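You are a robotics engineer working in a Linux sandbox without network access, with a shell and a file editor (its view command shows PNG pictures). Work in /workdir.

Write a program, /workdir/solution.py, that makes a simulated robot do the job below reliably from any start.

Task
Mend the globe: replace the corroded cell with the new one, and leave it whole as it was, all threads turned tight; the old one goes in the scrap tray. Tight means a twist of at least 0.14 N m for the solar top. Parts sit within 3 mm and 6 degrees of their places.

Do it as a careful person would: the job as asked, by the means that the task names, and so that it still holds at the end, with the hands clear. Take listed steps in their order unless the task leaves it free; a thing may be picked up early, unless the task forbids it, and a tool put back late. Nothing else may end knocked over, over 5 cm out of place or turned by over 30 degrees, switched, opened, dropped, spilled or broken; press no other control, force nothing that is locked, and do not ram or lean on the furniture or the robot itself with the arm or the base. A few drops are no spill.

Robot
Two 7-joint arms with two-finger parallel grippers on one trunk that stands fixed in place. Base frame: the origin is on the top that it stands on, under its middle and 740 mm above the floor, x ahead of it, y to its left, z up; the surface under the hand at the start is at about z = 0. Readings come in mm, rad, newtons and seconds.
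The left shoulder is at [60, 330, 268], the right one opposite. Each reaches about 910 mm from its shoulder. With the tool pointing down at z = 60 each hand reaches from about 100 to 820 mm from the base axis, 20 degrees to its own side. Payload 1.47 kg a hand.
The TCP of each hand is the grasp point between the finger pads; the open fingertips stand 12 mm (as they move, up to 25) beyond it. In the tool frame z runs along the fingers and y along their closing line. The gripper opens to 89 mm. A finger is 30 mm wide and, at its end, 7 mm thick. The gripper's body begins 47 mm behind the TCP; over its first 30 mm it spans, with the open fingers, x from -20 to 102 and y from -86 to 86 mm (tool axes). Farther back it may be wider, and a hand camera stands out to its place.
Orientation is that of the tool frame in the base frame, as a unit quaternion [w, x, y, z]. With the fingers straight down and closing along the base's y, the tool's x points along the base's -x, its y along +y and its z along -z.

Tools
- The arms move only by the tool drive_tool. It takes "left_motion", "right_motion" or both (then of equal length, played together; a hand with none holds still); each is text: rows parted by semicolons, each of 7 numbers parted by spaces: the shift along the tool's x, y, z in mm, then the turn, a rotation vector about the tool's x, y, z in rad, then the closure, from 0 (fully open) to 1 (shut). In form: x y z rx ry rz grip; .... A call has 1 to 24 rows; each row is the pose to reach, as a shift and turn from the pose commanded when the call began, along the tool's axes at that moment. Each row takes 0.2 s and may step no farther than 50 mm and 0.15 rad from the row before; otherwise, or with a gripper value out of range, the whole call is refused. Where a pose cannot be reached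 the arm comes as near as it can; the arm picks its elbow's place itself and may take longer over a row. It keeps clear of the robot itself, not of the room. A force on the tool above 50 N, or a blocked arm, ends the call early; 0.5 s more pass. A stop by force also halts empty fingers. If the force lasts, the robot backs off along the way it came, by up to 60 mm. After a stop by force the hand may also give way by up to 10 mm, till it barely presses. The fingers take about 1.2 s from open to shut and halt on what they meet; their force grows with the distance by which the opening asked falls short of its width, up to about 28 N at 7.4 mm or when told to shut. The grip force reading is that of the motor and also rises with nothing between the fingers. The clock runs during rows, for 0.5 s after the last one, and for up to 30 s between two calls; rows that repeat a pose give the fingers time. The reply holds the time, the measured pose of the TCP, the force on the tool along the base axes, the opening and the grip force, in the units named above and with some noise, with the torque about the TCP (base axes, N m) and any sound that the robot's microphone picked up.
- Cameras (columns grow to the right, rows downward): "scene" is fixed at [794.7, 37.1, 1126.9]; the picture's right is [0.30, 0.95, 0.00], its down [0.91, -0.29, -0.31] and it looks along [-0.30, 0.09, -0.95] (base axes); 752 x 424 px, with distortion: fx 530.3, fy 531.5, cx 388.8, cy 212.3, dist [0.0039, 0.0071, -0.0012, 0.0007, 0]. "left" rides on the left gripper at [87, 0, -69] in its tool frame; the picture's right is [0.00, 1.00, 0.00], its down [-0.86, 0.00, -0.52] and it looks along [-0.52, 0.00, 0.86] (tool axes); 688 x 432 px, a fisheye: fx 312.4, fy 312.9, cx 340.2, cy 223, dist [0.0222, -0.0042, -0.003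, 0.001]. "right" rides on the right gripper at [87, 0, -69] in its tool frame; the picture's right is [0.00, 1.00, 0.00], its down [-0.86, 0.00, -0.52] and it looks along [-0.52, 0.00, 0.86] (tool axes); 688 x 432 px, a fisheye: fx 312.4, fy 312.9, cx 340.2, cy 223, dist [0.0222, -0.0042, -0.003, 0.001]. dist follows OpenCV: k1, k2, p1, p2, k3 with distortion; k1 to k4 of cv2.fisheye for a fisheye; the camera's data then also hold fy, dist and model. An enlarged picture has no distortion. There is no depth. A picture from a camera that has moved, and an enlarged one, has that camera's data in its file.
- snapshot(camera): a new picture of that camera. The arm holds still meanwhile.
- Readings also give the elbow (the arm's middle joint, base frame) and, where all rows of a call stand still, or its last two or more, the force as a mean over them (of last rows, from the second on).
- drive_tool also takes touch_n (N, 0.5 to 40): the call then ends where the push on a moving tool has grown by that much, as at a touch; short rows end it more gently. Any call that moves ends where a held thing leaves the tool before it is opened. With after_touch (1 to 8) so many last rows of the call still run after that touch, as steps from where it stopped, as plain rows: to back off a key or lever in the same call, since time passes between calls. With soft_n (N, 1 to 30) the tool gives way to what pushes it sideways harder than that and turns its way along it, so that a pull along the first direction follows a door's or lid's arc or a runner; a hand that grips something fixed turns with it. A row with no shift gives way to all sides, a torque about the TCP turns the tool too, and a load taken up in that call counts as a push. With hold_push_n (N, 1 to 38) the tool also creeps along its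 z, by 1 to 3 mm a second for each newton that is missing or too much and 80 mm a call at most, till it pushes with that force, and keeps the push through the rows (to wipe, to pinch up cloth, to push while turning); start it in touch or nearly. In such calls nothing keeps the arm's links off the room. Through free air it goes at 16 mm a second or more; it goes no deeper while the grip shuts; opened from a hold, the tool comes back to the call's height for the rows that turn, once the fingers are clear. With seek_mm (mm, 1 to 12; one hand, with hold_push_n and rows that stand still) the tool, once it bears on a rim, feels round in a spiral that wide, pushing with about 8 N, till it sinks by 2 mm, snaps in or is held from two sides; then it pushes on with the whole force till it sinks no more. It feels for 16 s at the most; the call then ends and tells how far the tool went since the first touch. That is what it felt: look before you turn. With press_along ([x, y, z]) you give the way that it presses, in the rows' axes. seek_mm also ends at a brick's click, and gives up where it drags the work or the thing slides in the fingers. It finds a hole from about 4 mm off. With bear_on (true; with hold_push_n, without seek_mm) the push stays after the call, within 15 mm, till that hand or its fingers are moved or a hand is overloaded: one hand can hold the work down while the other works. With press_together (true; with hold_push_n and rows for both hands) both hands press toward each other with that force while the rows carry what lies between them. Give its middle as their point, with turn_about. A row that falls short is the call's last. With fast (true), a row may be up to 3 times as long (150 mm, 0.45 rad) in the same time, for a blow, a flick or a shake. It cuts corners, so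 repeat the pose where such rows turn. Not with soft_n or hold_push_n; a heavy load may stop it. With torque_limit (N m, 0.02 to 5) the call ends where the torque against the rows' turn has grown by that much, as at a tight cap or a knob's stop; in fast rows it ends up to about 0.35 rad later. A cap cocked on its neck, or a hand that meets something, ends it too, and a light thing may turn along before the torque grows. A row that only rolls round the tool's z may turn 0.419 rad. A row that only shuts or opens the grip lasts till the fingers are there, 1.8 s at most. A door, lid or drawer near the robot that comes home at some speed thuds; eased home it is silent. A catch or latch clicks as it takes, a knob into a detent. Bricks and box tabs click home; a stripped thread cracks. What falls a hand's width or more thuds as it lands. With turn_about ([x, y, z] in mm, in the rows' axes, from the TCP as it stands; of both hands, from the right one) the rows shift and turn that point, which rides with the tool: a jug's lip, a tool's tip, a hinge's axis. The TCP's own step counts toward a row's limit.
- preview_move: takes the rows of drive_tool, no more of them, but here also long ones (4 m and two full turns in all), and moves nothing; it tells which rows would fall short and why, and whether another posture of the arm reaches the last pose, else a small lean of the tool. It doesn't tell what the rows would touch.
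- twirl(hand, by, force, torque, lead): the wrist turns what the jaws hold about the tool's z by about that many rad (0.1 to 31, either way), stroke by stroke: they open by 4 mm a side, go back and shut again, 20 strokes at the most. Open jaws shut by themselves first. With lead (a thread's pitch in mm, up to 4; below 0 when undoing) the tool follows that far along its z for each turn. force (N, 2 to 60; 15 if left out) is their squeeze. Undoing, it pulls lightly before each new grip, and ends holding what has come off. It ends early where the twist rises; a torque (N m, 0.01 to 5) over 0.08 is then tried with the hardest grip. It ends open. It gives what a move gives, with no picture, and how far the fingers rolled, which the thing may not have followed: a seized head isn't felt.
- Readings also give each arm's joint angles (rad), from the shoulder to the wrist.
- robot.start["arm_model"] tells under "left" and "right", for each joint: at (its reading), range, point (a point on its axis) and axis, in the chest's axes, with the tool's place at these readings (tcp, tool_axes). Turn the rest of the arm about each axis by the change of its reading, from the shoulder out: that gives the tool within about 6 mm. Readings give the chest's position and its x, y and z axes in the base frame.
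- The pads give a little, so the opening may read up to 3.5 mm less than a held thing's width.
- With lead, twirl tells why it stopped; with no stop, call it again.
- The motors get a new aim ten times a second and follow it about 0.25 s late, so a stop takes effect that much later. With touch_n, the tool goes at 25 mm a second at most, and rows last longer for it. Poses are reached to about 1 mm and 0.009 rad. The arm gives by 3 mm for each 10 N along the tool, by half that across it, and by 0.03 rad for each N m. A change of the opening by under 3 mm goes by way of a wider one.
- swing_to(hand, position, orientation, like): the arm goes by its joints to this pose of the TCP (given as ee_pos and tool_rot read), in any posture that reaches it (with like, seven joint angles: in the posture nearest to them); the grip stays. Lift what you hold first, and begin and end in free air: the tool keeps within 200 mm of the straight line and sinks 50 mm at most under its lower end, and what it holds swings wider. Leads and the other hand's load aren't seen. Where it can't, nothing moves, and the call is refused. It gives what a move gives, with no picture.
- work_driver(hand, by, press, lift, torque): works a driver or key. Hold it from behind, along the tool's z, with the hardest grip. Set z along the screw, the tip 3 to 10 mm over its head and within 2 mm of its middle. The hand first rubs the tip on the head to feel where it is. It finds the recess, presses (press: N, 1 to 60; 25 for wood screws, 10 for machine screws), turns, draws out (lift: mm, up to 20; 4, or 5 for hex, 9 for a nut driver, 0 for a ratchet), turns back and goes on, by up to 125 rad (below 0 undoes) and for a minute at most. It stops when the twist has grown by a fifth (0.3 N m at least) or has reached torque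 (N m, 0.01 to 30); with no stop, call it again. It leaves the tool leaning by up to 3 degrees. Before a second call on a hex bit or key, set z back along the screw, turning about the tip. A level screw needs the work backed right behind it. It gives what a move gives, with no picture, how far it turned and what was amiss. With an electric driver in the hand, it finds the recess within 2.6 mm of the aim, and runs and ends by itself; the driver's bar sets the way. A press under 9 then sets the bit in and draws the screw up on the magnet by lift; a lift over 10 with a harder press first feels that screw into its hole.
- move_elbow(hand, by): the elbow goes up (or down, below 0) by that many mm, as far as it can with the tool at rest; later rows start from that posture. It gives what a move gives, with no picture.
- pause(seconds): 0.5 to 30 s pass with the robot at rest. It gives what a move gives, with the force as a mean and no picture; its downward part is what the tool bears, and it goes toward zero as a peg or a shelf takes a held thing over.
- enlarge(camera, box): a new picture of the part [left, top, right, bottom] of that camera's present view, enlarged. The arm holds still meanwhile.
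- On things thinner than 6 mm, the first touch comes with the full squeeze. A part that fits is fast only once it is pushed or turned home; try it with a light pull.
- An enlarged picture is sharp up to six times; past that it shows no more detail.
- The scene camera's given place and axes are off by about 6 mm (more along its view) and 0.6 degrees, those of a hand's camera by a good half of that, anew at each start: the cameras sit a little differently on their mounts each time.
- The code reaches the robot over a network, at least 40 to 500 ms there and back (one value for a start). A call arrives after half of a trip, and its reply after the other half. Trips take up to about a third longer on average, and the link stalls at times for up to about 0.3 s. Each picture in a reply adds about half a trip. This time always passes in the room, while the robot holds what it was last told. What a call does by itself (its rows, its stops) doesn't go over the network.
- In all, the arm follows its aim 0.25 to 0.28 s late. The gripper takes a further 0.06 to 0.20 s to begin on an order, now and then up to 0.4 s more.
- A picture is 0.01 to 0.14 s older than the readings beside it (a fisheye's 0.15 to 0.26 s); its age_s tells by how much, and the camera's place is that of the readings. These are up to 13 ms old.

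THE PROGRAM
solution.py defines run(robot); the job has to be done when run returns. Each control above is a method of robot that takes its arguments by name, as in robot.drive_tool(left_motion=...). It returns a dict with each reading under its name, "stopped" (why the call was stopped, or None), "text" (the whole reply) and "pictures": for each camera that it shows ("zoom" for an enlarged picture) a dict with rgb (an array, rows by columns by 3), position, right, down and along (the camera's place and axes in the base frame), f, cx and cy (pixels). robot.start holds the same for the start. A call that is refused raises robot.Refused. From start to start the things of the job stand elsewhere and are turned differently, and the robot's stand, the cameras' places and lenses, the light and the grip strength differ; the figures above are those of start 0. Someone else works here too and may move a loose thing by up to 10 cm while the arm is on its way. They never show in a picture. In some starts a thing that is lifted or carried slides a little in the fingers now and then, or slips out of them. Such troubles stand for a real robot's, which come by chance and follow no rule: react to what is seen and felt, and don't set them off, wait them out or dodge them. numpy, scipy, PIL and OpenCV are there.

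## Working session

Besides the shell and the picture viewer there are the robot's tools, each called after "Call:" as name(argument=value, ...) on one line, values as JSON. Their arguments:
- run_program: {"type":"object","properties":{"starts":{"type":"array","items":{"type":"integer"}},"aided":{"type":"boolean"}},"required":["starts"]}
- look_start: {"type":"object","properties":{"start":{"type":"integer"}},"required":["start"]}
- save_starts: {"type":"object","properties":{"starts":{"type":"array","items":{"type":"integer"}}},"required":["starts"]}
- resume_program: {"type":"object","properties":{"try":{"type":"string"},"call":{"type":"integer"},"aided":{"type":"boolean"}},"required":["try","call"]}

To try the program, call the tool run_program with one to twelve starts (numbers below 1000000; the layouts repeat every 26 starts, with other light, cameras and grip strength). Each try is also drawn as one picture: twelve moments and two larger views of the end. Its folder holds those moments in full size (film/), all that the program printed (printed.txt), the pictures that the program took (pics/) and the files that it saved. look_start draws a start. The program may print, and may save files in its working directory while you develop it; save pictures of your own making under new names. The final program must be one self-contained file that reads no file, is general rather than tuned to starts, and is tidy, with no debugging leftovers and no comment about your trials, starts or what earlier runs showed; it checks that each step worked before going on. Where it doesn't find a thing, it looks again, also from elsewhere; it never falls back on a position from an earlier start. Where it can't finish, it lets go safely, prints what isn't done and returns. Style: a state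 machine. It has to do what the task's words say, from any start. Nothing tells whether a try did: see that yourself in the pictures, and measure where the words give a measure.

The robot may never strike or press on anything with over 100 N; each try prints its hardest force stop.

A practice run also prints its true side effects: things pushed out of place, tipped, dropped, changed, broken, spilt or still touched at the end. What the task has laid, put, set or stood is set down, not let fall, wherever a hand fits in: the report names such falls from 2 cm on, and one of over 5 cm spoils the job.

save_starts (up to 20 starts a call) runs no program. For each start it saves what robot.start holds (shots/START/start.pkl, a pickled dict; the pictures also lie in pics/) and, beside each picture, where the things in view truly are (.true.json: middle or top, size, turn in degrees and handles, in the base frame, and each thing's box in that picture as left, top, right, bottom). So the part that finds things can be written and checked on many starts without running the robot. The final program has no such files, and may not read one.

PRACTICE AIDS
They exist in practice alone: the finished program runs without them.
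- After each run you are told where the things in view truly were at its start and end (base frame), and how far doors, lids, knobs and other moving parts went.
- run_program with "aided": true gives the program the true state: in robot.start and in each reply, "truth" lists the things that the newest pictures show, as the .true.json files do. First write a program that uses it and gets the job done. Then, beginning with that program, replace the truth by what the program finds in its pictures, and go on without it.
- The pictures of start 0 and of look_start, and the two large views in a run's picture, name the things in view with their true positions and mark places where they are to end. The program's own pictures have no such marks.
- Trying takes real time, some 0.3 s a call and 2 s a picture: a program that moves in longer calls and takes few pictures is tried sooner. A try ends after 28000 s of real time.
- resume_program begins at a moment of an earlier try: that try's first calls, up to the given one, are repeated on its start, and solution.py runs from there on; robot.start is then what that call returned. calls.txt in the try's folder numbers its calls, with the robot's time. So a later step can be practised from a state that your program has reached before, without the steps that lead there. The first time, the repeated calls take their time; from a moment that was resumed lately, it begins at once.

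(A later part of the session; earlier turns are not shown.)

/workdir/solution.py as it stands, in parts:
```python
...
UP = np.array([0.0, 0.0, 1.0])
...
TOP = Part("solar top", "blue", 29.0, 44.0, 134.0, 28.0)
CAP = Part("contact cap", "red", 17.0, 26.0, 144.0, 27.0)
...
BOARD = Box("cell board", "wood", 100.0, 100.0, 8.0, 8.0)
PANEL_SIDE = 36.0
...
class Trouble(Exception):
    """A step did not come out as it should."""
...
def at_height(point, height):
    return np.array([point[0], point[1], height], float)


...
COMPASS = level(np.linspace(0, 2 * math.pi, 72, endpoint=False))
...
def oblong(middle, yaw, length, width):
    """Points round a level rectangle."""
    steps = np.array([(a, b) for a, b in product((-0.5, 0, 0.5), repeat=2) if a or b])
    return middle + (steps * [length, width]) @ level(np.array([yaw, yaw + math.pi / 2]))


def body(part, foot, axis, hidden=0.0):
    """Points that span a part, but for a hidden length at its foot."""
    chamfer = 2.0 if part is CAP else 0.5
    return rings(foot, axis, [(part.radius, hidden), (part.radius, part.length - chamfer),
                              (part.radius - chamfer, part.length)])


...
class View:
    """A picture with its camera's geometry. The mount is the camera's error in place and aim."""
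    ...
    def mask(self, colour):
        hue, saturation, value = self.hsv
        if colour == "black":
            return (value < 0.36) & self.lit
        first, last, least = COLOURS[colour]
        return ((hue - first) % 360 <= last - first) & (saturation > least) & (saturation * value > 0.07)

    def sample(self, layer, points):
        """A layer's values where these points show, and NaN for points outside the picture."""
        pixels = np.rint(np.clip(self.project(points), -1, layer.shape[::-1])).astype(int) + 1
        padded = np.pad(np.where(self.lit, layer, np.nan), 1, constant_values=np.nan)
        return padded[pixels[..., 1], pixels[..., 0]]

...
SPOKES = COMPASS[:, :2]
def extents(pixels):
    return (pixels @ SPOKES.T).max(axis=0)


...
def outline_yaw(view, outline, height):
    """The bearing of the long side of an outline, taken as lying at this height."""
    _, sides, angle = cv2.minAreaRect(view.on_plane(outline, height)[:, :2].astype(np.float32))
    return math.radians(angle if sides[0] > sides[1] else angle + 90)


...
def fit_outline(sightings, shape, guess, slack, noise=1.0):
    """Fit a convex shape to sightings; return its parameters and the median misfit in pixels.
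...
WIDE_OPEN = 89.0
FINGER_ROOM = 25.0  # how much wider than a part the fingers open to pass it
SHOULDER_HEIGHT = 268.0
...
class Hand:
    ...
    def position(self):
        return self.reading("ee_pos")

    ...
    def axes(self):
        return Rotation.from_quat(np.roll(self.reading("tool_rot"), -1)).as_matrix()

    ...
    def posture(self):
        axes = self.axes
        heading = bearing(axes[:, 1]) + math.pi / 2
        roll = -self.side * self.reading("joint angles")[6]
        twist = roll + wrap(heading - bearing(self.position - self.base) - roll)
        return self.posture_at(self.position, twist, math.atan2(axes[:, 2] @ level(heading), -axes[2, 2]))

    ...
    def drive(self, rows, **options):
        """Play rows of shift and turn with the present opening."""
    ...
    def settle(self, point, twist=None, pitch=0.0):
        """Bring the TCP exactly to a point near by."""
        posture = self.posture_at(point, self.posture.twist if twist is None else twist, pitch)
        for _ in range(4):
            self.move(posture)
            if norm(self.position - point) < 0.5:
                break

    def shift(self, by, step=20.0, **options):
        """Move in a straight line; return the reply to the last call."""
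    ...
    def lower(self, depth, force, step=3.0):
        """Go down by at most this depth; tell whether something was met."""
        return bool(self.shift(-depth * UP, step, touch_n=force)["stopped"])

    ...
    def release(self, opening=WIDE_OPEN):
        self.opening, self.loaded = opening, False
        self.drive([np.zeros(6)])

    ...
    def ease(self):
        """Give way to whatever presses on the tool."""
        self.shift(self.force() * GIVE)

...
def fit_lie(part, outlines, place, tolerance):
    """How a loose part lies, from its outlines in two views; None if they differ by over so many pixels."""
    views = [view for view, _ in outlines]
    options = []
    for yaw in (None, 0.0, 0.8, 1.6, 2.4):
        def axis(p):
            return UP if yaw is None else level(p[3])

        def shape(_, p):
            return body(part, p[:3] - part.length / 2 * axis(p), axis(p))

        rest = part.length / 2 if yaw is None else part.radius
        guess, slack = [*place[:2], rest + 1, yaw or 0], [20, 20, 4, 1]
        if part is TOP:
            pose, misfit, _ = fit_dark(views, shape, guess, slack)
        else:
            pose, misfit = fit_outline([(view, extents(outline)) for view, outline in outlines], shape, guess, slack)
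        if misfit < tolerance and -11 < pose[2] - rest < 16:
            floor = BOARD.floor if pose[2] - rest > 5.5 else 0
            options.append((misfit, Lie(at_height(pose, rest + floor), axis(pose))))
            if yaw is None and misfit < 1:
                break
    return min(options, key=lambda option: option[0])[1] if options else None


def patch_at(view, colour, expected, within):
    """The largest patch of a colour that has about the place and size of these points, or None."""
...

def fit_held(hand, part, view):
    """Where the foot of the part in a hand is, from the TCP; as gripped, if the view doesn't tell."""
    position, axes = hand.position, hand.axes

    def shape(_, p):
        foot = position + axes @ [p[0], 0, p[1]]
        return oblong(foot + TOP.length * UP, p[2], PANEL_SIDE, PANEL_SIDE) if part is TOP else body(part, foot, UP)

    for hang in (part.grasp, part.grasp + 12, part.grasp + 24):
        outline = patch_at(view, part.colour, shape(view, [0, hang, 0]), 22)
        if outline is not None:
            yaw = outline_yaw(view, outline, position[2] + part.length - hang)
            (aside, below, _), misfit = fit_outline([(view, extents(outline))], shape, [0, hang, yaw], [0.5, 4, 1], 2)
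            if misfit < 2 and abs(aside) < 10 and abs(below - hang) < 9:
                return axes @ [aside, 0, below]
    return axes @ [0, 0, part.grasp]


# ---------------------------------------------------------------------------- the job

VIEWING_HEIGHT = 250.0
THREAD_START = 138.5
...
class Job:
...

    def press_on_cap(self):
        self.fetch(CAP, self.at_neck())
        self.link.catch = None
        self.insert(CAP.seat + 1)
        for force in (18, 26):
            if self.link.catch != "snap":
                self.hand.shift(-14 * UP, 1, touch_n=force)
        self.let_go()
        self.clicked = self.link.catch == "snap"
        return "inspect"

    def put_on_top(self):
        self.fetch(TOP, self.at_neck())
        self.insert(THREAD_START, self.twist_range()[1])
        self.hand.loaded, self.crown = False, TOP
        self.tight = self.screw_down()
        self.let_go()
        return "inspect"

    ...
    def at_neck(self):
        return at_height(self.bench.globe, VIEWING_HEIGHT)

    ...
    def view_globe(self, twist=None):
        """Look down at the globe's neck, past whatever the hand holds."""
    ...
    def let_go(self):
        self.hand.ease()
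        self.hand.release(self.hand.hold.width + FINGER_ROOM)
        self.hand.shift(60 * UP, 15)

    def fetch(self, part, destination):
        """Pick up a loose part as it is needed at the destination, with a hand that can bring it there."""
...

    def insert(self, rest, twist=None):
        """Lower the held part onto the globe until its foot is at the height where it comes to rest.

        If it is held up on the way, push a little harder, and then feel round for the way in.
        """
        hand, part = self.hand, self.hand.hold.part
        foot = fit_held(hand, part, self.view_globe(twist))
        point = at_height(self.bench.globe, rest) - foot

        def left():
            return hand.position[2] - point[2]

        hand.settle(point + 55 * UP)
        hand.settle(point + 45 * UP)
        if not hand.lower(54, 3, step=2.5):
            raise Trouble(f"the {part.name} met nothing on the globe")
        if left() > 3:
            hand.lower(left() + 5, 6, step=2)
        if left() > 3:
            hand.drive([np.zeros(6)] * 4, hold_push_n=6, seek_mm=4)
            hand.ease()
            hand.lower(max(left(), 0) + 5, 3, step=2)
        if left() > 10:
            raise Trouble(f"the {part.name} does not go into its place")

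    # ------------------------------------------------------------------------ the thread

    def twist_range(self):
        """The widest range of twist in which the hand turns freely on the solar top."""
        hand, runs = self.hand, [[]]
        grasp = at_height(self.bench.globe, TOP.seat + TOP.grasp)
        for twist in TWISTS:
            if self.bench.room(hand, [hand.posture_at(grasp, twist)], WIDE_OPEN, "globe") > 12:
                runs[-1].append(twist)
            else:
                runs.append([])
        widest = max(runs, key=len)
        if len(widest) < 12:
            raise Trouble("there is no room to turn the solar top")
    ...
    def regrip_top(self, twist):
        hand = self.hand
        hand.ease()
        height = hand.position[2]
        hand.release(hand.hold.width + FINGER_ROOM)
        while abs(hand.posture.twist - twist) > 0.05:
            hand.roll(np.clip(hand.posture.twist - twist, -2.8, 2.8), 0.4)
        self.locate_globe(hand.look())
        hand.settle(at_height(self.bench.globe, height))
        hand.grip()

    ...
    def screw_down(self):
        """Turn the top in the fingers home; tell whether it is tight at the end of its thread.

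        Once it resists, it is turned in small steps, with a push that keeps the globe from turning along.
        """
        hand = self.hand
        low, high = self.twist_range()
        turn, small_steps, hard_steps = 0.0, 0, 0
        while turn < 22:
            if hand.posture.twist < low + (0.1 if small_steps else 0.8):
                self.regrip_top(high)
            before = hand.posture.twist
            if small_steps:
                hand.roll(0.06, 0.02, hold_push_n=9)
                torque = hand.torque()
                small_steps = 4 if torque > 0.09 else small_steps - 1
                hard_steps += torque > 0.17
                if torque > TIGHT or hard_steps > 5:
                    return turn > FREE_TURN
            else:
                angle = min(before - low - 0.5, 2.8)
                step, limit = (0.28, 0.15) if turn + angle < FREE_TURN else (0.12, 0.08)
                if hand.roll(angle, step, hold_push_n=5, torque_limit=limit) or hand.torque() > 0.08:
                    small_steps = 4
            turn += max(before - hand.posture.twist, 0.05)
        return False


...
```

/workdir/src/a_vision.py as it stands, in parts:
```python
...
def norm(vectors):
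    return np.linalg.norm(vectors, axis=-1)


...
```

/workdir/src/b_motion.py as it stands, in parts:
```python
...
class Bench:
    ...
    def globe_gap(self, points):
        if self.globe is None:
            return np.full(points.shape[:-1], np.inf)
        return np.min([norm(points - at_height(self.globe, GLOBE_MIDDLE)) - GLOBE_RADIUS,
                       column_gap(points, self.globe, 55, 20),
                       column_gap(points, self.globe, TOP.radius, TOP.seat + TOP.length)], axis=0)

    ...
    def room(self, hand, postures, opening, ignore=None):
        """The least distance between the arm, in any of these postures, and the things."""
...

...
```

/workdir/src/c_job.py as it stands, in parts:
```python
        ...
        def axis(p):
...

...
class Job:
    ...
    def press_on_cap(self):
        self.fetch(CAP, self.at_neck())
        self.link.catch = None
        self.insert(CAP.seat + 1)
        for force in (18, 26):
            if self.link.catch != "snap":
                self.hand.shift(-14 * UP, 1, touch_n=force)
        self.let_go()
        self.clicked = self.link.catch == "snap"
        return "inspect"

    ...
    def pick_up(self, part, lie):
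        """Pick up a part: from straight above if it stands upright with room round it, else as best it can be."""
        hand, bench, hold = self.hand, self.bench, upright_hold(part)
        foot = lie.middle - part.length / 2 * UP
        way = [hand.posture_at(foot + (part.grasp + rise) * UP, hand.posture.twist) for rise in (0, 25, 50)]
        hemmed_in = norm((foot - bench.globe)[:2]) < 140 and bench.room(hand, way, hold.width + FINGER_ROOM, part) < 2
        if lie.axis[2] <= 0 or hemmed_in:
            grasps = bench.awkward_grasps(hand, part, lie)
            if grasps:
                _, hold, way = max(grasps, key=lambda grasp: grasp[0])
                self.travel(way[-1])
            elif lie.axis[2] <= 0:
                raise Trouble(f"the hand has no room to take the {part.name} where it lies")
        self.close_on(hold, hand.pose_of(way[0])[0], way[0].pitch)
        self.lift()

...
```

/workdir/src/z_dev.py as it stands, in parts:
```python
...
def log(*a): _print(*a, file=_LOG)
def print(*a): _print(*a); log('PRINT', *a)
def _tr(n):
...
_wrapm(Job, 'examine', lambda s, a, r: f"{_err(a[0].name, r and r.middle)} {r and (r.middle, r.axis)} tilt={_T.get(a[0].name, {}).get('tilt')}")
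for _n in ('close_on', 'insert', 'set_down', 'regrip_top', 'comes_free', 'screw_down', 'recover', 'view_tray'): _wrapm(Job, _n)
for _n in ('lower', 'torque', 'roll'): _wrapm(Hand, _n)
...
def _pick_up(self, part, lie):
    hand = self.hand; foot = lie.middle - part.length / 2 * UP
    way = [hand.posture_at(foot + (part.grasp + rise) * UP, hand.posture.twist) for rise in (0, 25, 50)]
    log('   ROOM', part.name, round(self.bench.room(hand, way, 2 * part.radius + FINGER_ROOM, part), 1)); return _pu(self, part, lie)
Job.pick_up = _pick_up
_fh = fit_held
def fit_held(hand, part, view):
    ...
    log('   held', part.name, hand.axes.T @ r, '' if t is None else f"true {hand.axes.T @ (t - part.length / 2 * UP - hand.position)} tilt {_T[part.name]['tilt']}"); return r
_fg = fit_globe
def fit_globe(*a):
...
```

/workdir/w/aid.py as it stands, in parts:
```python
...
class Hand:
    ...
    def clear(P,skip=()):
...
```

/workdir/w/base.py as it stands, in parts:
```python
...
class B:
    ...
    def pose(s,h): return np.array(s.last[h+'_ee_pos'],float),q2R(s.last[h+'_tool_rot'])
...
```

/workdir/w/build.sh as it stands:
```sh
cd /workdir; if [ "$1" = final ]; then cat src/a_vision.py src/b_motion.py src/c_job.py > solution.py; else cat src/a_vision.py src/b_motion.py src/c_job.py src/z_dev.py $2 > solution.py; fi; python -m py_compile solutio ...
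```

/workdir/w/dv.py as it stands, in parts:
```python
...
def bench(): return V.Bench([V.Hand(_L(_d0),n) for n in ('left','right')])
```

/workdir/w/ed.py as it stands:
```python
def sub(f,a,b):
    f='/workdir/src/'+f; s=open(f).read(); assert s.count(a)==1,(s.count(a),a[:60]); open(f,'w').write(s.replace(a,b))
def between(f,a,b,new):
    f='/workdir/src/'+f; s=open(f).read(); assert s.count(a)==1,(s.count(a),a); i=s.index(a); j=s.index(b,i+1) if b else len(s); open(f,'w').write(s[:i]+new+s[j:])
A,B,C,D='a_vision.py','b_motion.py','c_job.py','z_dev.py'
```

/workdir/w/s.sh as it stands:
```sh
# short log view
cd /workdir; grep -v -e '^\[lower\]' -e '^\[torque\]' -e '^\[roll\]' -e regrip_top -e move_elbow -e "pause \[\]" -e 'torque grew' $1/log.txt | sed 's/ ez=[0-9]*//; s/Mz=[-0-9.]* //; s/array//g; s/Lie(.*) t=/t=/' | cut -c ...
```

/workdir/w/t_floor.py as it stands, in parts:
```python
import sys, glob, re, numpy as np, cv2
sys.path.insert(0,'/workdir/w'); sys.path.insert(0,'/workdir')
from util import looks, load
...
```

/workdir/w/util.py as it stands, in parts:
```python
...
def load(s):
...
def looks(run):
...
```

```bash
cd /workdir && cat > /tmp/e.py <<'EOF'
import sys; sys.path.insert(0,'/workdir/w')
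from ed import *
sub(C, '''            floor = BOARD.floor if pose[2] - rest > 5.5 else 0
''', '''            around = at_height(pose, BOARD.floor) + (part.radius + 4) * COMPASS
            wooden = np.mean([view.sample(view.mask(BOARD.colour), around) > 0 for view in views]) > 0.2
            floor = BOARD.floor if wooden and pose[2] - rest > 1.5 else 0
''')
between(C, 'def fit_held(hand, part, view):', '\n\n# ---------------------------------------------------------------------------- the job', '''def fit_slide(hand, part, view):
    """By how much the part in a hand has slid down since it was gripped; 0 if the view doesn't tell.

    The top is judged by its panel, and the others by their lower end, which is out of the fingers' shadow.
    """
    def shape(_, p):
        foot = hand.position - (part.grasp + p[0]) * UP
        return oblong(foot + TOP.length * UP, p[1], PANEL_SIDE, PANEL_SIDE) if part is TOP else body(part, foot, UP)

    for guess in (0, 12, 24):
        outline = patch_at(view, part.colour, shape(view, [guess, 0]), 22)
        if outline is not None:
            yaw = outline_yaw(view, outline, hand.position[2] + part.length - part.grasp - guess)
            seen = np.where((SPOKES[:, 1] < -0.3) | (part is TOP), extents(outline), np.nan)
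            (slide, _), misfit = fit_outline([(view, seen)], shape, [guess, yaw], [6, 1], 2)
            if misfit < 2.5 and abs(slide - guess) < 9:
                return max(slide, 0)
    return 0
''')
between(C, '    def press_on_cap(self):', '    def put_on_top(self):', '''    def press_on_cap(self):
        self.fetch(CAP, self.at_neck())
        self.link.catch = None
        self.insert(CAP.seat + 1)
        self.let_go()
        if self.link.catch != "snap":
            self.press_until_click()
        self.clicked = self.link.catch == "snap"
        return "inspect"

''')
between(C, '    def insert(self, rest, twist=None):', '    # ------------------------------------------------------------------------ the thread', '''    def insert(self, rest, twist=None):
        """Lower the held part onto the globe until its foot is at the height where it comes to rest.

        If a rim holds it up on the way, push a little harder, and then feel round for the way in.
        """
        hand, part = self.hand, self.hand.hold.part
        slide = fit_slide(hand, part, self.view_globe(twist))
        point = at_height(self.bench.globe, rest + part.grasp + slide)
        rim = 10 if part is TOP else 45

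        def left():
            return hand.position[2] - point[2]

        hand.settle(point + 55 * UP)
        hand.settle(point + 45 * UP)
        if not hand.lower(57, 3, step=2.5):
            raise Trouble(f"the {part.name} met nothing on the globe")
        if 3 < left() < rim:
            hand.lower(left() + 5, 6, step=2)
        if 3 < left() < rim:
            hand.drive([np.zeros(6)] * 4, hold_push_n=6, seek_mm=4)
            hand.ease()
            hand.lower(max(left(), 0) + 5, 3, step=2)
        if left() > 10:
            raise Trouble(f"the {part.name} does not go into its place")

    def press_until_click(self):
        """Press on the cap with the shut fingertips, harder if need be, and draw back."""
        hand = self.hand
        hand.release(0.0)
        hand.settle(at_height(self.bench.globe, CAP.seat + CAP.length + FINGERTIPS + 20))
        hand.lower(25, 3)
        for force in (15, 10):
            if self.link.catch != "snap":
                hand.lower(10, force, step=1)
        hand.shift(40 * UP, 10)

''')
sub(C, '''        height = hand.position[2]
        hand.release(hand.hold.width + FINGER_ROOM)
''', '''        height = np.clip(hand.position[2] - TOP.grasp, TOP.seat, THREAD_START) + TOP.grasp
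        hand.release(hand.hold.width + FINGER_ROOM)
''')
sub(C, '''            if hand.posture.twist < low + (0.1 if small_steps else 0.8):
                self.regrip_top(high)
''', '''            held_well = TOP.seat - 2 < hand.position[2] - TOP.grasp < THREAD_START + 8
            if not held_well or hand.posture.twist < low + (0.1 if small_steps else 0.8):
                self.regrip_top(high)
''')
sub(B, 'FINGER_ROOM = 25.0', 'FINGERTIPS = 25.0  # how far beyond the TCP the shut fingers end\nFINGER_ROOM = 25.0')
between(D, '_fh = fit_held', '_fg = fit_globe', '''_fh = fit_slide
def fit_slide(hand, part, view):
    r = _fh(hand, part, view); t = _tr(part.name)
    log('   held', part.name, round(r, 1), '' if t is None else f"true {hand.axes.T @ (t - part.length / 2 * UP - hand.position) - [0, 0, part.grasp]} tilt {_T[part.name]['tilt']}"); return r
''')
sub(D, "'recover', 'view_tray')", "'recover', 'view_tray', 'press_until_click')")
EOF
python /tmp/e.py && sh w/build.sh final && cat > w/t_held.py <<'EOF'
import sys, glob, numpy as np
sys.path.insert(0,'/workdir/w'); sys.path.insert(0,'/workdir')
from util import looks
import solution as S
class H: pass
np.set_printoptions(precision=1, suppress=True)
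fo=S.fit_outline; M=[]
def f(*a,**k):
    r=fo(*a,**k); M.append((round(r[0][0],1),round(r[1],1))); return r
S.fit_outline=f
R={}
for run in sorted(sum((glob.glob(f'/workdir/runs/{a}*') for a in sys.argv[1:]), [])):
    try: L=looks(run)
    except Exception as e: continue
    for l in L:
        if l['load'] and 'insert' in l['who'] and l['cam']!='scene':
            h=H(); h.position=np.array(l['now'][l['cam']+'_ee_pos']); M.clear()
            part=[p for p in (S.TOP,S.CAP,S.NEW_CELL) if p.name==l['load']][0]
            a=S.fit_slide(h,part,S.View(l['pic'],l['mount']))
            t=l['T'].get(part.name); t=None if not t else h.position[2]-t['centre'][2]+part.length/2-part.grasp
            ok=M and M[-1][1]<2.5 and abs(max(M[-1][0],0)-a)<.11
            R.setdefault(part.name,[]).append(f"{run[-12:].replace('_start',':').lstrip('/')}={M[-1][0] if ok else 'FB'+str([(float(a),float(b)) for a,b in M])}"+('' if t is None else f'({t:.0f})'))
for k,v in R.items(): print(k,' '.join(v)); print()
EOF
python w/t_held.py 022 024 025 026 028 029
```

```text
1542 solution.py
new cell 022:101=-0.5 022:104=-0.5 022:105=-1.4 022:106=1.8 022:107=0.4 022:108=1.4 022:108=2.1 022:109=-0.7 022:109=-1.0 022:109=1.5 022:111=1.7 024:52=3.7(0) 024:55=1.1(-0) 024:57=-0.7(-1) 024:59=-0.5(-2) 024:61=0.6(1) 025:52=-1.2(0) 025:54=0.8(1) 025:58=-1.1(-1) 025:60=-5.7(-8) 025:64=-3.1(-1) 025:67=-3.4(-0) 026:63=-0.3(0) 026:66=1.1(0) 026:67=-3.3(-1) 026:68=0.3(-1) 026:69=0.8(0) 026:70=11.9(14) 026:71=-1.6(-0) 026:72=-0.4(-0) 028:112=-6.5 028:113=-1.1 028:114=2.1 028:115=-0.7 028:116=-6.8 028:117=0.6 028:118=-0.1 028:119=-3.0 028:120=-0.7 028:121=-3.1 028:122=-0.3 028:123=-1.7 029:124=0.5 029:125=1.1 029:126=0.1 029:127=1.1 029:128=-7.8 029:129=-6.3 029:130=0.5 029:131=-0.3 029:132=-0.2 029:133=0.7 029:134=-0.7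 029:135=-0.7

contact cap 022:101=-0.9 022:104=0.3 022:105=0.6 022:106=-1.1 022:107=-0.4 022:108=1.2 022:109=0.9 022:111=-0.3 024:52=1.9(-0) 024:55=1.7(-0) 024:57=0.7(0) 024:59=0.7(0) 024:61=0.4(1) 025:52=1.0(0) 025:54=0.2(-0) 025:58=3.1(0) 025:60=7.7(9) 025:64=0.9(0) 025:67=0.2(0) 026:63=1.0(-0) 026:66=1.3(0) 026:67=-0.8(2) 026:69=1.9(0) 026:70=-1.3(0) 026:71=1.0(0) 026:72=2.9(-1) 028:112=1.5 028:113=-0.1 028:114=1.7 028:115=-1.0 028:116=5.4 028:117=1.2 028:118=1.2 028:119=-1.6 028:120=-0.7 028:121=-0.8 028:122=0.1 028:123=0.9 029:124=-3.2 029:124=2.0 029:125=0.2 029:126=1.2 029:127=-4.2 029:127=0.4 029:128=1.3 029:129=0.5 029:129=2.5 029:129=0.3 029:130=1.7 029:131=1.4 029:132=2.2 029:133=-2.8 029:133=0.4 029:134=0.8 029:135=1.4

solar top 022:101=-1.4 022:104=-0.8 022:105=FB[(0.8, 2.8), (1.0, 2.2), (1.1, 1.9)] 022:106=2.1 022:107=-0.9 022:108=1.0 022:109=0.8 022:111=-0.3 024:55=-0.6(0) 024:57=2.7(3) 024:59=-0.2(-0) 024:61=-1.0(-1) 025:52=10.3(10) 025:54=1.1(2) 025:58=1.5(0) 025:60=-1.1(0) 025:64=-1.3(-0) 025:67=0.6(1) 026:63=0.8(-0) 026:66=3.0(3) 026:67=-0.5(-0) 026:70=0.0(0) 026:71=-0.9(-1) 026:72=0.6(-0) 028:112=-0.8 028:113=-0.9 028:114=1.9 028:115=-0.5 028:116=-0.8 028:117=0.9 028:118=-0.4 028:119=-0.6 028:120=-0.7 028:121=-0.8 028:122=FB[(-0.4, 2.5)] 028:123=-0.8 029:124=0.1 029:125=-0.2 029:126=-1.6 029:127=0.1 029:128=-0.2 029:129=-1.1 029:130=27.4 029:130=FB[(0.6, 4.8), (1.1, 5.7), (21.1, 16.8)] 029:131=FB[(-0.3, 13.4), (-0.2, 13.4), (19.8, 28.2)] 029:132=-0.5 029:133=2.4 029:134=-0.1 029:135=-1.1
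```

```bash
cd /workdir && cat > /tmp/e.py <<'EOF'
import sys; sys.path.insert(0,'/workdir/w')
from ed import *
sub(C, '''        for force in (15, 10):
            if self.link.catch != "snap":
                hand.lower(10, force, step=1)
''', '''        for force in (18, 26):
            if self.link.catch != "snap":
                hand.lower(14, force, step=1)
''')
EOF
python /tmp/e.py && sh w/build.sh dev
```

```text
1599 solution.py
```

Call:
run_program(starts=[129,130,124,133,136,137])

```text
start 129: the program ran to its end; ended at 474 s after 322 calls; force stops 0; side effects: none; picture: runs/032_start129/film.png
truly, at the start (base frame, mm): globe lantern middle [246.0, 41.0, 72.0], turned 58.0 degrees; new cell middle [386.0, 193.0, 33.0], turned 39.0 degrees; solar top middle [246.0, 41.0, 156.0], turned 58.0 degrees; scrap tray top [84.0, -124.0, 4.0], turned 19.0 degrees; cell board middle [387.0, 231.0, 12.0], turned 40.0 degrees; globe lantern leaflet middle [336.0, 478.0, 133.0], turned 41.0 degrees; scrap tray middle [84.0, -124.0, 14.0], turned 19.0 degrees
truly, at the end (base frame, mm): globe lantern middle [249.0, 47.0, 72.0], turned 65.0 degrees; new cell middle [249.0, 47.0, 139.0], turned 53.0 degrees; solar top middle [249.0, 47.0, 156.0], turned 2.0 degrees; corroded cell middle [84.0, -124.0, 29.0], turned 30.0 degrees; scrap tray top [84.0, -124.0, 4.0], turned 19.0 degrees; globe lantern leaflet middle [336.0, 478.0, 133.0], turned 41.0 degrees; cell board middle [387.0, 231.0, 12.0], turned 40.0 degrees
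The globe is mended: new cell in, cap clicked home, top tight, old cell in the tray.

start 130: the program ran to its end; ended at 593 s after 366 calls; force stops 0; side effects: none; picture: runs/032_start130/film.png
truly, at the start (base frame, mm): globe lantern middle [304.0, 105.0, 72.0], turned 70.0 degrees; new cell middle [600.0, 191.0, 25.0], turned 35.0 degrees; solar top middle [304.0, 105.0, 156.0], turned 70.0 degrees; scrap tray top [212.0, -86.0, 4.0], turned 68.0 degrees; cell board middle [427.0, 244.0, 12.0], turned 77.0 degrees; scrap tray middle [212.0, -86.0, 14.0], turned 68.0 degrees; globe lantern leaflet middle [428.0, 511.0, 133.0], turned 46.0 degrees
truly, at the end (base frame, mm): globe lantern middle [304.0, 110.0, 72.0], turned 78.0 degrees; solar top middle [304.0, 110.0, 156.0], turned -42.0 degrees; corroded cell middle [210.0, -86.0, 29.0], turned 76.0 degrees; scrap tray top [212.0, -86.0, 4.0], turned 68.0 degrees; globe lantern leaflet middle [428.0, 511.0, 133.0], turned 46.0 degrees; cell board middle [427.0, 244.0, 12.0], turned 77.0 degrees
press_on_cap: the fingers missed the contact cap
The globe is mended: new cell in, cap clicked home, top tight, old cell in the tray.

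start 124: the program ran to its end; ended at 480 s after 313 calls; force stops 0; side effects: none; picture: runs/032_start124/film.png
truly, at the start (base frame, mm): globe lantern middle [312.0, 44.0, 72.0], turned -12.0 degrees; new cell middle [350.0, 187.0, 25.0], turned -72.0 degrees; solar top middle [312.0, 44.0, 156.0], turned -12.0 degrees; scrap tray top [144.0, -76.0, 4.0], turned 58.0 degrees; globe lantern leaflet middle [356.0, 483.0, 133.0], turned 52.0 degrees; cell board middle [507.0, 204.0, 12.0], turned 74.0 degrees; scrap tray middle [144.0, -76.0, 14.0], turned 58.0 degrees
truly, at the end (base frame, mm): globe lantern middle [312.0, 44.0, 72.0], turned -12.0 degrees; new cell middle [312.0, 44.0, 139.0], turned -85.0 degrees; solar top middle [312.0, 44.0, 156.0], turned -77.0 degrees; corroded cell middle [144.0, -75.0, 29.0], turned -24.0 degrees; scrap tray top [144.0, -76.0, 4.0], turned 58.0 degrees; globe lantern leaflet middle [356.0, 483.0, 133.0], turned 52.0 degrees
The globe is mended: new cell in, cap clicked home, top tight, old cell in the tray.

start 133: the program ran to its end; ended at 610 s after 362 calls; force stops 0; side effects: none; picture: runs/032_start133/film.png
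truly, at the start (base frame, mm): globe lantern middle [307.0, -13.0, 72.0], turned 33.0 degrees; new cell middle [176.0, 88.0, 25.0], turned -97.0 degrees; solar top middle [307.0, -13.0, 156.0], turned 33.0 degrees; scrap tray top [105.0, -108.0, 4.0], turned 63.0 degrees; cell board middle [424.0, 138.0, 12.0], turned 45.0 degrees; globe lantern leaflet middle [377.0, 407.0, 133.0], turned 45.0 degrees
truly, at the end (base frame, mm): globe lantern middle [307.0, -14.0, 72.0], turned 33.0 degrees; new cell middle [307.0, -14.0, 139.0], turned 48.0 degrees; contact cap middle [307.0, -14.0, 157.0], turned 19.0 degrees; solar top middle [307.0, -14.0, 156.0], turned -11.0 degrees; corroded cell middle [104.0, -108.0, 29.0], turned -14.0 degrees; scrap tray top [105.0, -108.0, 4.0], turned 63.0 degrees; globe lantern leaflet middle [377.0, 407.0, 133.0], turned 45.0 degrees
The globe is mended: new cell in, cap clicked home, top tight, old cell in the tray.

start 136: the program ran to its end; ended at 364 s after 220 calls; force stops 0; side effects: none; picture: runs/032_start136/film.png
truly, at the start (base frame, mm): globe lantern middle [116.0, -129.0, 72.0], turned -86.0 degrees; new cell middle [12.0, -141.0, 25.0], turned 171.0 degrees; solar top middle [116.0, -129.0, 156.0], turned -86.0 degrees; scrap tray top [224.0, 172.0, 4.0], turned -115.0 degrees; globe lantern leaflet middle [429.0, -352.0, 133.0], turned -71.0 degrees; scrap tray middle [224.0, 172.0, 14.0], turned -115.0 degrees; cell board middle [180.0, -270.0, 12.0], turned -90.0 degrees
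truly, at the end (base frame, mm): globe lantern middle [116.0, -129.0, 72.0], turned -86.0 degrees; new cell middle [-48.0, -57.0, 25.0], turned 161.0 degrees; contact cap middle [251.0, -549.0, 13.0], turned 150.0 degrees; solar top middle [381.0, 71.0, 22.0], turned -102.0 degrees; corroded cell middle [218.0, 172.0, 29.0], turned -11.0 degrees; scrap tray top [224.0, 172.0, 4.0], turned -115.0 degrees; cell board middle [180.0, -270.0, 12.0], turned -90.0 degrees; scrap tray middle [224.0, 172.0, 14.0], turned -115.0 degrees
scrap_old_cell: the corroded cell is left for the other hand
put_in_new_cell: the right arm did not get where it was sent
while clearing the hand: the right arm did not get where it was sent
while clearing the hand: the right arm did not get where it was sent
while clearing the hand: the right arm did not get where it was sent
Not finished: the new cell is not in place under its cap; the solar top is not screwed tight

start 137: the program ran to its end; ended at 718 s after 394 calls; force stops 0; side effects: none; picture: runs/032_start137/film.png
truly, at the start (base frame, mm): globe lantern middle [245.0, -48.0, 72.0], turned -43.0 degrees; new cell middle [228.0, -190.0, 25.0], turned 167.0 degrees; solar top middle [245.0, -48.0, 156.0], turned -43.0 degrees; scrap tray top [181.0, 169.0, 4.0], turned -107.0 degrees; globe lantern leaflet middle [442.0, -434.0, 133.0], turned -88.0 degrees; scrap tray middle [181.0, 169.0, 14.0], turned -107.0 degrees
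truly, at the end (base frame, mm): globe lantern middle [245.0, -48.0, 72.0], turned -43.0 degrees; new cell middle [245.0, -48.0, 139.0], turned -62.0 degrees; contact cap middle [245.0, -48.0, 157.0], turned -21.0 degrees; solar top middle [245.0, -48.0, 156.0], turned -70.0 degrees; corroded cell middle [180.0, 169.0, 29.0], turned -39.0 degrees; scrap tray top [181.0, 169.0, 4.0], turned -107.0 degrees; globe lantern leaflet middle [442.0, -434.0, 133.0], turned -88.0 degrees; cell board middle [201.0, -343.0, 12.0], turned -74.0 degrees
The globe is mended: new cell in, cap clicked home, top tight, old cell in the tray.
```

```bash
cd /workdir && cat runs/032_start136/log.txt | grep -v -e '^\[torque\]' -e '^\[roll\]' -e regrip_top -e "pause \[\]" | sed 's/array//g; s/Mz=[-0-9.]* //' | sed -n '1,2p;/> put_in_new/,$p' | cut -c1-330; echo; for s in 129 130 124 133 137; do grep -A7 "held contact" runs/032_start$s/log.txt | grep -e lower -e heard -e held| sed 's/Mz.*//' | cut -c1-120; grep -B3 press_until runs/032_start$s/log.txt | sed 's/Mz.*//' | cut -c1-120; echo; done
```

```text
[survey] -> inspect   leaf=[ 334.8  -368.8     5.02] boxes={'scrap tray': ([219.15, 170.6 ,   1.13]), 'cell board': ([ 182.6 , -256.77,    1.64])} parts={}
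    > 40.8 move_elbow ['right hand out of reach, approached as far as the arm can: row 1']
[inspect] -> put_in_new_cell t=304.1 r p=[ 135.6 -152.1  250.7] b=0.98 F=[-0.2 -0.8  0.3] w=42.6 ez=454  g=[ 115.66 -130.29] crown=None
    > 311.8 move_elbow ['right hand out of reach, approached as far as the arm can: row 1']
[examine] new cell [   9.97 -145.24   25.  ] -> Lie(middle=([  12.88, -141.87,   25.  ]), axis=([0., 0., 1.])) t=317.1 r p=[  14.1 -142.3  152.6] b=1.34 F=[-0.1  0.2 -0.6] w=88.7 ez=458  (([  12.88, -141.87,   25.  ]), ([0., 0., 1.])) tilt=None
   ROOM new cell -13.9
[close_on] ('new cell', 18.0, 31.0, -0.47) [   9.88 -141.87   31.  ] -0.47 -> None t=333.2 r p=[  10.2 -141.7   31.2] b=1.29 F=[-0.1 -0.2  0.9] w=17.7 ez=561 
    > 337.6 drive_tool ["right hand out of reach, approached as far as the arm can: row 6 (row 6: the arm would meet the robot's body; short by 18.0 mm and 0.0 rad)"]
PRINT put_in_new_cell: the right arm did not get where it was sent
    > 340.9 drive_tool ["right hand out of reach, approached as far as the arm can: row 1 (row 1: the arm would meet the robot's body; short by 31.0 mm and 0.0 rad)"]
PRINT while clearing the hand: the right arm did not get where it was sent
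    > 344.4 drive_tool ["right hand out of reach, approached as far as the arm can: row 1 (row 1: the arm would meet the robot's body; short by 29.0 mm and 0.0 rad)"]
PRINT while clearing the hand: the right arm did not get where it was sent
    > 348.0 drive_tool ["right hand out of reach, approached as far as the arm can: row 2 (row 2: the arm would meet the robot's body; short by 31.0 mm and 0.0 rad)"]
PRINT while clearing the hand: the right arm did not get where it was sent
[recover] -> None t=348.0 r p=[-49.  -57.  189.9] b=1.16 F=[ 0.6  0.7 -0.2] w=17.7 ez=555 
    > 357.9 drive_tool ["right hand out of reach, approached as far as the arm can: row 19 (row 19: the arm would meet the robot's body; short by 5.0 mm and 0.0 rad)"]
    > 358.7 drive_tool ["right hand out of reach, approached as far as the arm can: row 1 (row 1: the arm would meet the robot's body; short by 4.0 mm and 0.0 rad)"]
[lower] 189.9 3 -> False t=358.7 r p=[-49.9 -56.2  68. ] b=1.16 F=[-0.8  0.3 -0.5] w=17.7 ez=564 
PRINT Not finished: the new cell is not in place under its cap; the solar top is not screwed tight
END 363.8 cpu 19.505522771

   held contact cap 2.0 
[lower] 57 3 -> True t=308.1 r p=[249.7  47.  189.3] b=0.12 F=[ 0.  -0.7  0.9] 
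[lower] 20.34853215796062 6 -> True t=309.4 r p=[248.8  47.1 189.3] b=0.12 F=[-0.1  0.2  0.5] 
    > 319.1 drive_tool ['the right tool went since the first touch: [0.1, -2.5, -17.2]', 'stopped in row 4 (right hand):
[lower] 5 3 -> True t=322.3 r p=[249.5  45.3 172.3] b=0.12 F=[-0.2  0.4  1.9] 
[lower] 25 3 -> True t=333.0 r p=[249.   47.2 195.6] b=0.12 F=[0.3 0.3 1. ] 
    > 335.9 drive_tool ['heard: snap']
[lower] 25 3 -> True t=333.0 r p=[249.   47.2 195.6] b=0.12 F=[0.3 0.3 1. ] 
    > 335.9 drive_tool ['heard: snap']
[lower] 14 18 -> True t=335.9 r p=[248.7  46.7 194.8] b=0.12 F=[0.5 0.  0.3] 
[press_until_click] -> None t=337.3 r p=[247.6  46.4 234.1] b=0.11 F=[0.3 0.2 0. ] 

   held contact cap 3.1 
[lower] 57 3 -> True t=426.2 l p=[304.1 111.  189.8] b=-0.00 F=[0.2 0.5 0.2] 
[lower] 19.656416255748184 6 -> True t=427.5 l p=[304.3 110.6 189.9] b=-0.00 F=[0.4 0.8 0.7] 
    > 437.8 drive_tool ['the left tool went since the first touch: [-2.7, 1.8, -18.4]', 'heard: snap', 'stopped in row 4
[lower] 5 3 -> True t=441.3 l p=[301.3 112.2 171.2] b=0.00 F=[-0.4 -0.1  0.3] 

   held contact cap 0.1 
[lower] 57 3 -> True t=322.8 r p=[312.1  43.2 172.6] b=0.00 F=[ 0.4 -0.1  1.5] 
[lower] 25 3 -> True t=336.1 r p=[311.7  42.3 195.7] b=0.00 F=[-0.6 -0.8 -0.2] 
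    > 338.9 drive_tool ['heard: snap']
[lower] 14 18 -> True t=338.9 r p=[311.5  42.3 194.4] b=0.00 F=[-0.3 -0.5  0.8] 
[lower] 25 3 -> True t=336.1 r p=[311.7  42.3 195.7] b=0.00 F=[-0.6 -0.8 -0.2] 
    > 338.9 drive_tool ['heard: snap']
[lower] 14 18 -> True t=338.9 r p=[311.5  42.3 194.4] b=0.00 F=[-0.3 -0.5  0.8] 
[press_until_click] -> None t=340.4 r p=[310.8  40.6 235.2] b=0.01 F=[-0.3  1.6  0.8] 

   held contact cap 1.0 
[lower] 57 3 -> True t=396.4 r p=[304.7 -12.  189.9] b=0.48 F=[-0.4  0.4  1. ] 
[lower] 21.891198815642497 6 -> True t=397.9 r p=[305.4 -11.7 189.8] b=0.48 F=[ 0.4 -0.3 -0.3] 
    > 408.6 drive_tool ['the right tool went since the first touch: [-1.8, -2.8, -17.5]', 'stopped in row 4 (right hand)
[lower] 5 3 -> True t=412.2 r p=[304.7 -13.8 172.5] b=0.48 F=[ 0.5 -0.5  0.3] 
[lower] 25 3 -> True t=425.3 r p=[305.9 -13.1 195.7] b=0.48 F=[ 0.4 -0.4  1.2] 
    > 428.2 drive_tool ['heard: snap']
[lower] 25 3 -> True t=425.3 r p=[305.9 -13.1 195.7] b=0.48 F=[ 0.4 -0.4  1.2] 
    > 428.2 drive_tool ['heard: snap']
[lower] 14 18 -> True t=428.2 r p=[306.1 -12.9 194.6] b=0.48 F=[-0.5 -0.2  0.7] 
[press_until_click] -> None t=429.7 r p=[305.6 -12.6 234.6] b=0.48 F=[-0.4  0.  -0.2] 

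   held contact cap 1.1 
[lower] 57 3 -> True t=490.4 r p=[245.8 -47.9 189.4] b=-1.34 F=[-0.4 -0.3  1. ] 
[lower] 21.267587238328588 6 -> True t=491.9 r p=[245.5 -47.9 189.3] b=-1.34 F=[ 0.4 -0.6  0.7] 
[lower] 5.367587238328582 3 -> True t=514.6 r p=[242.5 -49.9 174.2] b=-1.35 F=[ 4.   2.4 -1.9] 
[lower] 25 3 -> True t=530.8 r p=[246.3 -48.  195.8] b=-1.36 F=[ 1.  -0.7  0.7] 
    > 533.9 drive_tool ['heard: snap']
[lower] 25 3 -> True t=530.8 r p=[246.3 -48.  195.8] b=-1.36 F=[ 1.  -0.7  0.7] 
    > 533.9 drive_tool ['heard: snap']
[lower] 14 18 -> True t=533.9 r p=[246.  -47.9 194.6] b=-1.36 F=[1.5 0.4 0.8] 
[press_until_click] -> None t=535.6 r p=[245.7 -48.8 234.9] b=-1.36 F=[ 0.4  0.5 -0.8] 
```

View /workdir/runs/032_start136/film.png

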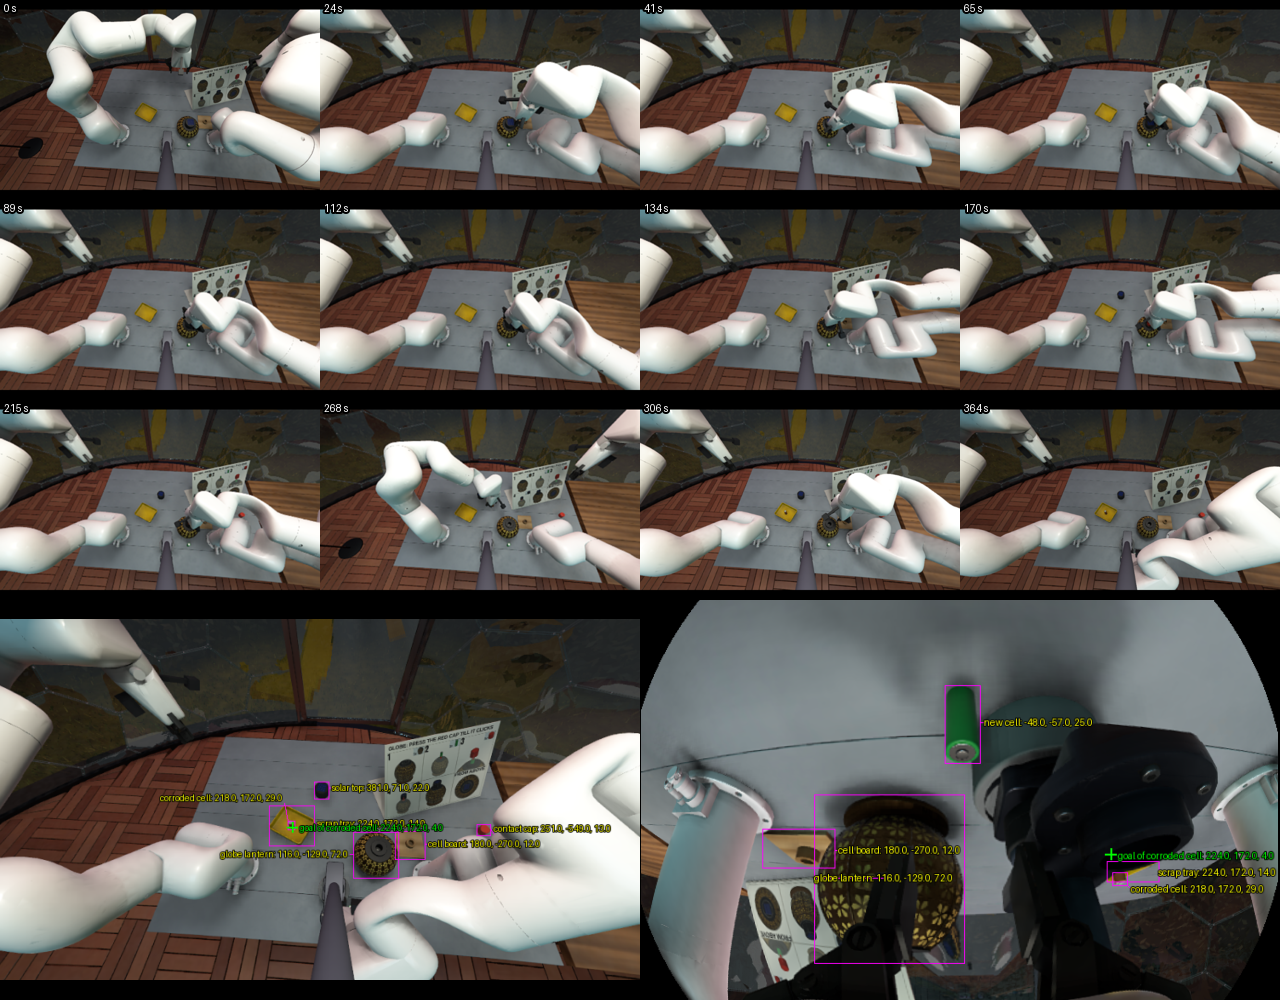

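```bash
cd /workdir && cat > /tmp/e.py <<'EOF'
import sys; sys.path.insert(0,'/workdir/w')
from ed import *
sub(C, '''        hemmed_in = norm((foot - bench.globe)[:2]) < 140 and bench.room(hand, way, hold.width + FINGER_ROOM, part) < 2
        if lie.axis[2] <= 0 or hemmed_in:
''', '''        room = min(bench.globe_gap(hand.outline(posture, hold.width + FINGER_ROOM)).min() for posture in way)
        if lie.axis[2] <= 0 or room < 0:
''')
sub(C, "from straight above if it stands upright with room round it, else as best it can be.", "from straight above if it stands upright and clear of the globe, else as best it can be.")
sub(D, "round(self.bench.room(hand, way, 2 * part.radius + FINGER_ROOM, part), 1))", "round(self.bench.room(hand, way, 2 * part.radius + FINGER_ROOM, part), 1), 'globe', round(min(self.bench.globe_gap(hand.outline(p, 2 * part.radius + FINGER_ROOM)).min() for p in way), 1))")
EOF
python /tmp/e.py && sh w/build.sh dev && awk 'length>120' src/[abc]*.py; python - <<'EOF'
import sys; sys.path.insert(0,'/workdir/w')
from util import *
for s in range(26):
    d,T=load(s); g=T['globe lantern']['c']; c=T['new cell']['c']; print(s, int(np.hypot(*(g-c)[:2])), end='; ')
EOF
```

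```text
1599 solution.py
0 308; 1 153; 2 177; 3 165; 4 272; 5 168; 6 104; 7 143; 8 196; 9 177; 10 140; 11 168; 12 178; 13 155; 14 166; 15 147; 16 180; 17 225; 18 225; 19 160; 20 146; 21 170; 22 211; 23 205; 24 248; 25 206; 
```

Call:
run_program(starts=[136,162,188,144,170,138])

```text
start 136: the program ran to its end; ended at 636 s after 397 calls; force stops 0; side effects: none; picture: runs/033_start136/film.png
truly, at the start (base frame, mm): globe lantern middle [116.0, -129.0, 72.0], turned -86.0 degrees; new cell middle [12.0, -141.0, 25.0], turned 171.0 degrees; solar top middle [116.0, -129.0, 156.0], turned -86.0 degrees; scrap tray top [224.0, 172.0, 4.0], turned -115.0 degrees; globe lantern leaflet middle [429.0, -352.0, 133.0], turned -71.0 degrees; scrap tray middle [224.0, 172.0, 14.0], turned -115.0 degrees; cell board middle [180.0, -270.0, 12.0], turned -90.0 degrees
truly, at the end (base frame, mm): globe lantern middle [115.0, -128.0, 72.0], turned -87.0 degrees; solar top middle [115.0, -128.0, 156.0], turned 150.0 degrees; corroded cell middle [218.0, 173.0, 29.0], turned -35.0 degrees; scrap tray top [224.0, 172.0, 4.0], turned -115.0 degrees; globe lantern leaflet middle [429.0, -352.0, 133.0], turned -71.0 degrees; cell board middle [180.0, -270.0, 12.0], turned -90.0 degrees
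scrap_old_cell: the corroded cell is left for the other hand
press_on_cap: the fingers missed the contact cap
The globe is mended: new cell in, cap clicked home, top tight, old cell in the tray.

start 162: the program ran to its end; ended at 564 s after 369 calls; force stops 0; side effects: none; picture: runs/033_start162/film.png
truly, at the start (base frame, mm): globe lantern middle [116.0, -129.0, 72.0], turned -86.0 degrees; new cell middle [12.0, -141.0, 25.0], turned 171.0 degrees; solar top middle [116.0, -129.0, 156.0], turned -86.0 degrees; scrap tray top [224.0, 172.0, 4.0], turned -115.0 degrees; globe lantern leaflet middle [428.0, -352.0, 133.0], turned -71.0 degrees
truly, at the end (base frame, mm): globe lantern middle [117.0, -129.0, 72.0], turned -87.0 degrees; solar top middle [117.0, -129.0, 156.0], turned -112.0 degrees; corroded cell middle [226.0, 171.0, 29.0], turned -32.0 degrees; scrap tray top [224.0, 172.0, 4.0], turned -115.0 degrees; globe lantern leaflet middle [428.0, -352.0, 133.0], turned -71.0 degrees; cell board middle [180.0, -270.0, 12.0], turned -90.0 degrees
scrap_old_cell: the corroded cell is left for the other hand
The globe is mended: new cell in, cap clicked home, top tight, old cell in the tray.

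start 188: the program ran to its end; ended at 543 s after 349 calls; force stops 0; side effects: none; picture: runs/033_start188/film.png
truly, at the start (base frame, mm): globe lantern middle [116.0, -129.0, 72.0], turned -86.0 degrees; new cell middle [12.0, -141.0, 25.0], turned 171.0 degrees; solar top middle [116.0, -129.0, 156.0], turned -86.0 degrees; scrap tray top [224.0, 172.0, 4.0], turned -115.0 degrees; globe lantern leaflet middle [429.0, -352.0, 133.0], turned -71.0 degrees; scrap tray middle [224.0, 172.0, 14.0], turned -115.0 degrees
truly, at the end (base frame, mm): globe lantern middle [116.0, -129.0, 72.0], turned -86.0 degrees; contact cap middle [116.0, -129.0, 157.0], turned -149.0 degrees; solar top middle [116.0, -129.0, 156.0], turned -141.0 degrees; corroded cell middle [231.0, 172.0, 29.0], turned -63.0 degrees; scrap tray top [224.0, 172.0, 4.0], turned -115.0 degrees; globe lantern leaflet middle [429.0, -352.0, 133.0], turned -71.0 degrees; cell board middle [180.0, -270.0, 12.0], turned -90.0 degrees
scrap_old_cell: the corroded cell is left for the other hand
The globe is mended: new cell in, cap clicked home, top tight, old cell in the tray.

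start 144: the program ran to its end; ended at 549 s after 368 calls; force stops 0; side effects: none; picture: runs/033_start144/film.png
truly, at the start (base frame, mm): globe lantern middle [155.0, 153.0, 72.0], turned 107.0 degrees; new cell middle [317.0, 116.0, 25.0], turned 49.0 degrees; solar top middle [155.0, 153.0, 156.0], turned 107.0 degrees; scrap tray top [116.0, -87.0, 4.0], turned 50.0 degrees; globe lantern leaflet middle [322.0, 504.0, 133.0], turned 58.0 degrees
truly, at the end (base frame, mm): globe lantern middle [156.0, 152.0, 72.0], turned 106.0 degrees; solar top middle [156.0, 152.0, 156.0], turned 39.0 degrees; corroded cell middle [117.0, -82.0, 29.0], turned 163.0 degrees; scrap tray top [116.0, -87.0, 4.0], turned 50.0 degrees; globe lantern leaflet middle [322.0, 504.0, 133.0], turned 58.0 degrees; cell board middle [407.0, 194.0, 12.0], turned 44.0 degrees
scrap_old_cell: the corroded cell is left for the other hand
The globe is mended: new cell in, cap clicked home, top tight, old cell in the tray.

start 170: the program ran to its end; ended at 549 s after 365 calls; force stops 0; side effects: none; picture: runs/033_start170/film.png
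truly, at the start (base frame, mm): globe lantern middle [155.0, 153.0, 72.0], turned 107.0 degrees; new cell middle [317.0, 116.0, 25.0], turned 49.0 degrees; solar top middle [155.0, 153.0, 156.0], turned 107.0 degrees; scrap tray top [116.0, -87.0, 4.0], turned 50.0 degrees; globe lantern leaflet middle [322.0, 504.0, 133.0], turned 58.0 degrees; cell board middle [407.0, 194.0, 12.0], turned 44.0 degrees
truly, at the end (base frame, mm): globe lantern middle [160.0, 149.0, 72.0], turned 111.0 degrees; solar top middle [160.0, 149.0, 156.0], turned 50.0 degrees; corroded cell middle [118.0, -88.0, 29.0], turned 124.0 degrees; scrap tray top [116.0, -87.0, 4.0], turned 50.0 degrees; globe lantern leaflet middle [322.0, 504.0, 133.0], turned 58.0 degrees; cell board middle [407.0, 194.0, 12.0], turned 44.0 degrees
scrap_old_cell: the corroded cell is left for the other hand
The globe is mended: new cell in, cap clicked home, top tight, old cell in the tray.

start 138: the program ran to its end; ended at 547 s after 350 calls; force stops 0; side effects: none; picture: runs/033_start138/film.png
truly, at the start (base frame, mm): globe lantern middle [160.0, -26.0, 72.0], turned -145.0 degrees; new cell middle [197.0, -219.0, 33.0], turned 113.0 degrees; solar top middle [160.0, -26.0, 156.0], turned -145.0 degrees; scrap tray top [231.0, 217.0, 4.0], turned -62.0 degrees; globe lantern leaflet middle [434.0, -307.0, 133.0], turned -85.0 degrees; scrap tray middle [231.0, 217.0, 14.0], turned -62.0 degrees; cell board middle [231.0, -218.0, 12.0], turned -94.0 degrees
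truly, at the end (base frame, mm): globe lantern middle [160.0, -25.0, 72.0], turned -146.0 degrees; new cell middle [161.0, -25.0, 139.0], turned 168.0 degrees; contact cap middle [160.0, -25.0, 157.0], turned -78.0 degrees; solar top middle [160.0, -25.0, 156.0], turned -108.0 degrees; corroded cell middle [229.0, 217.0, 29.0], turned -118.0 degrees; scrap tray top [231.0, 217.0, 4.0], turned -62.0 degrees; globe lantern leaflet middle [434.0, -307.0, 133.0], turned -85.0 degrees; scrap tray middle [231.0, 217.0, 14.0], turned -62.0 degrees; cell board middle [231.0, -218.0, 12.0], turned -94.0 degrees
The globe is mended: new cell in, cap clicked home, top tight, old cell in the tray.
```

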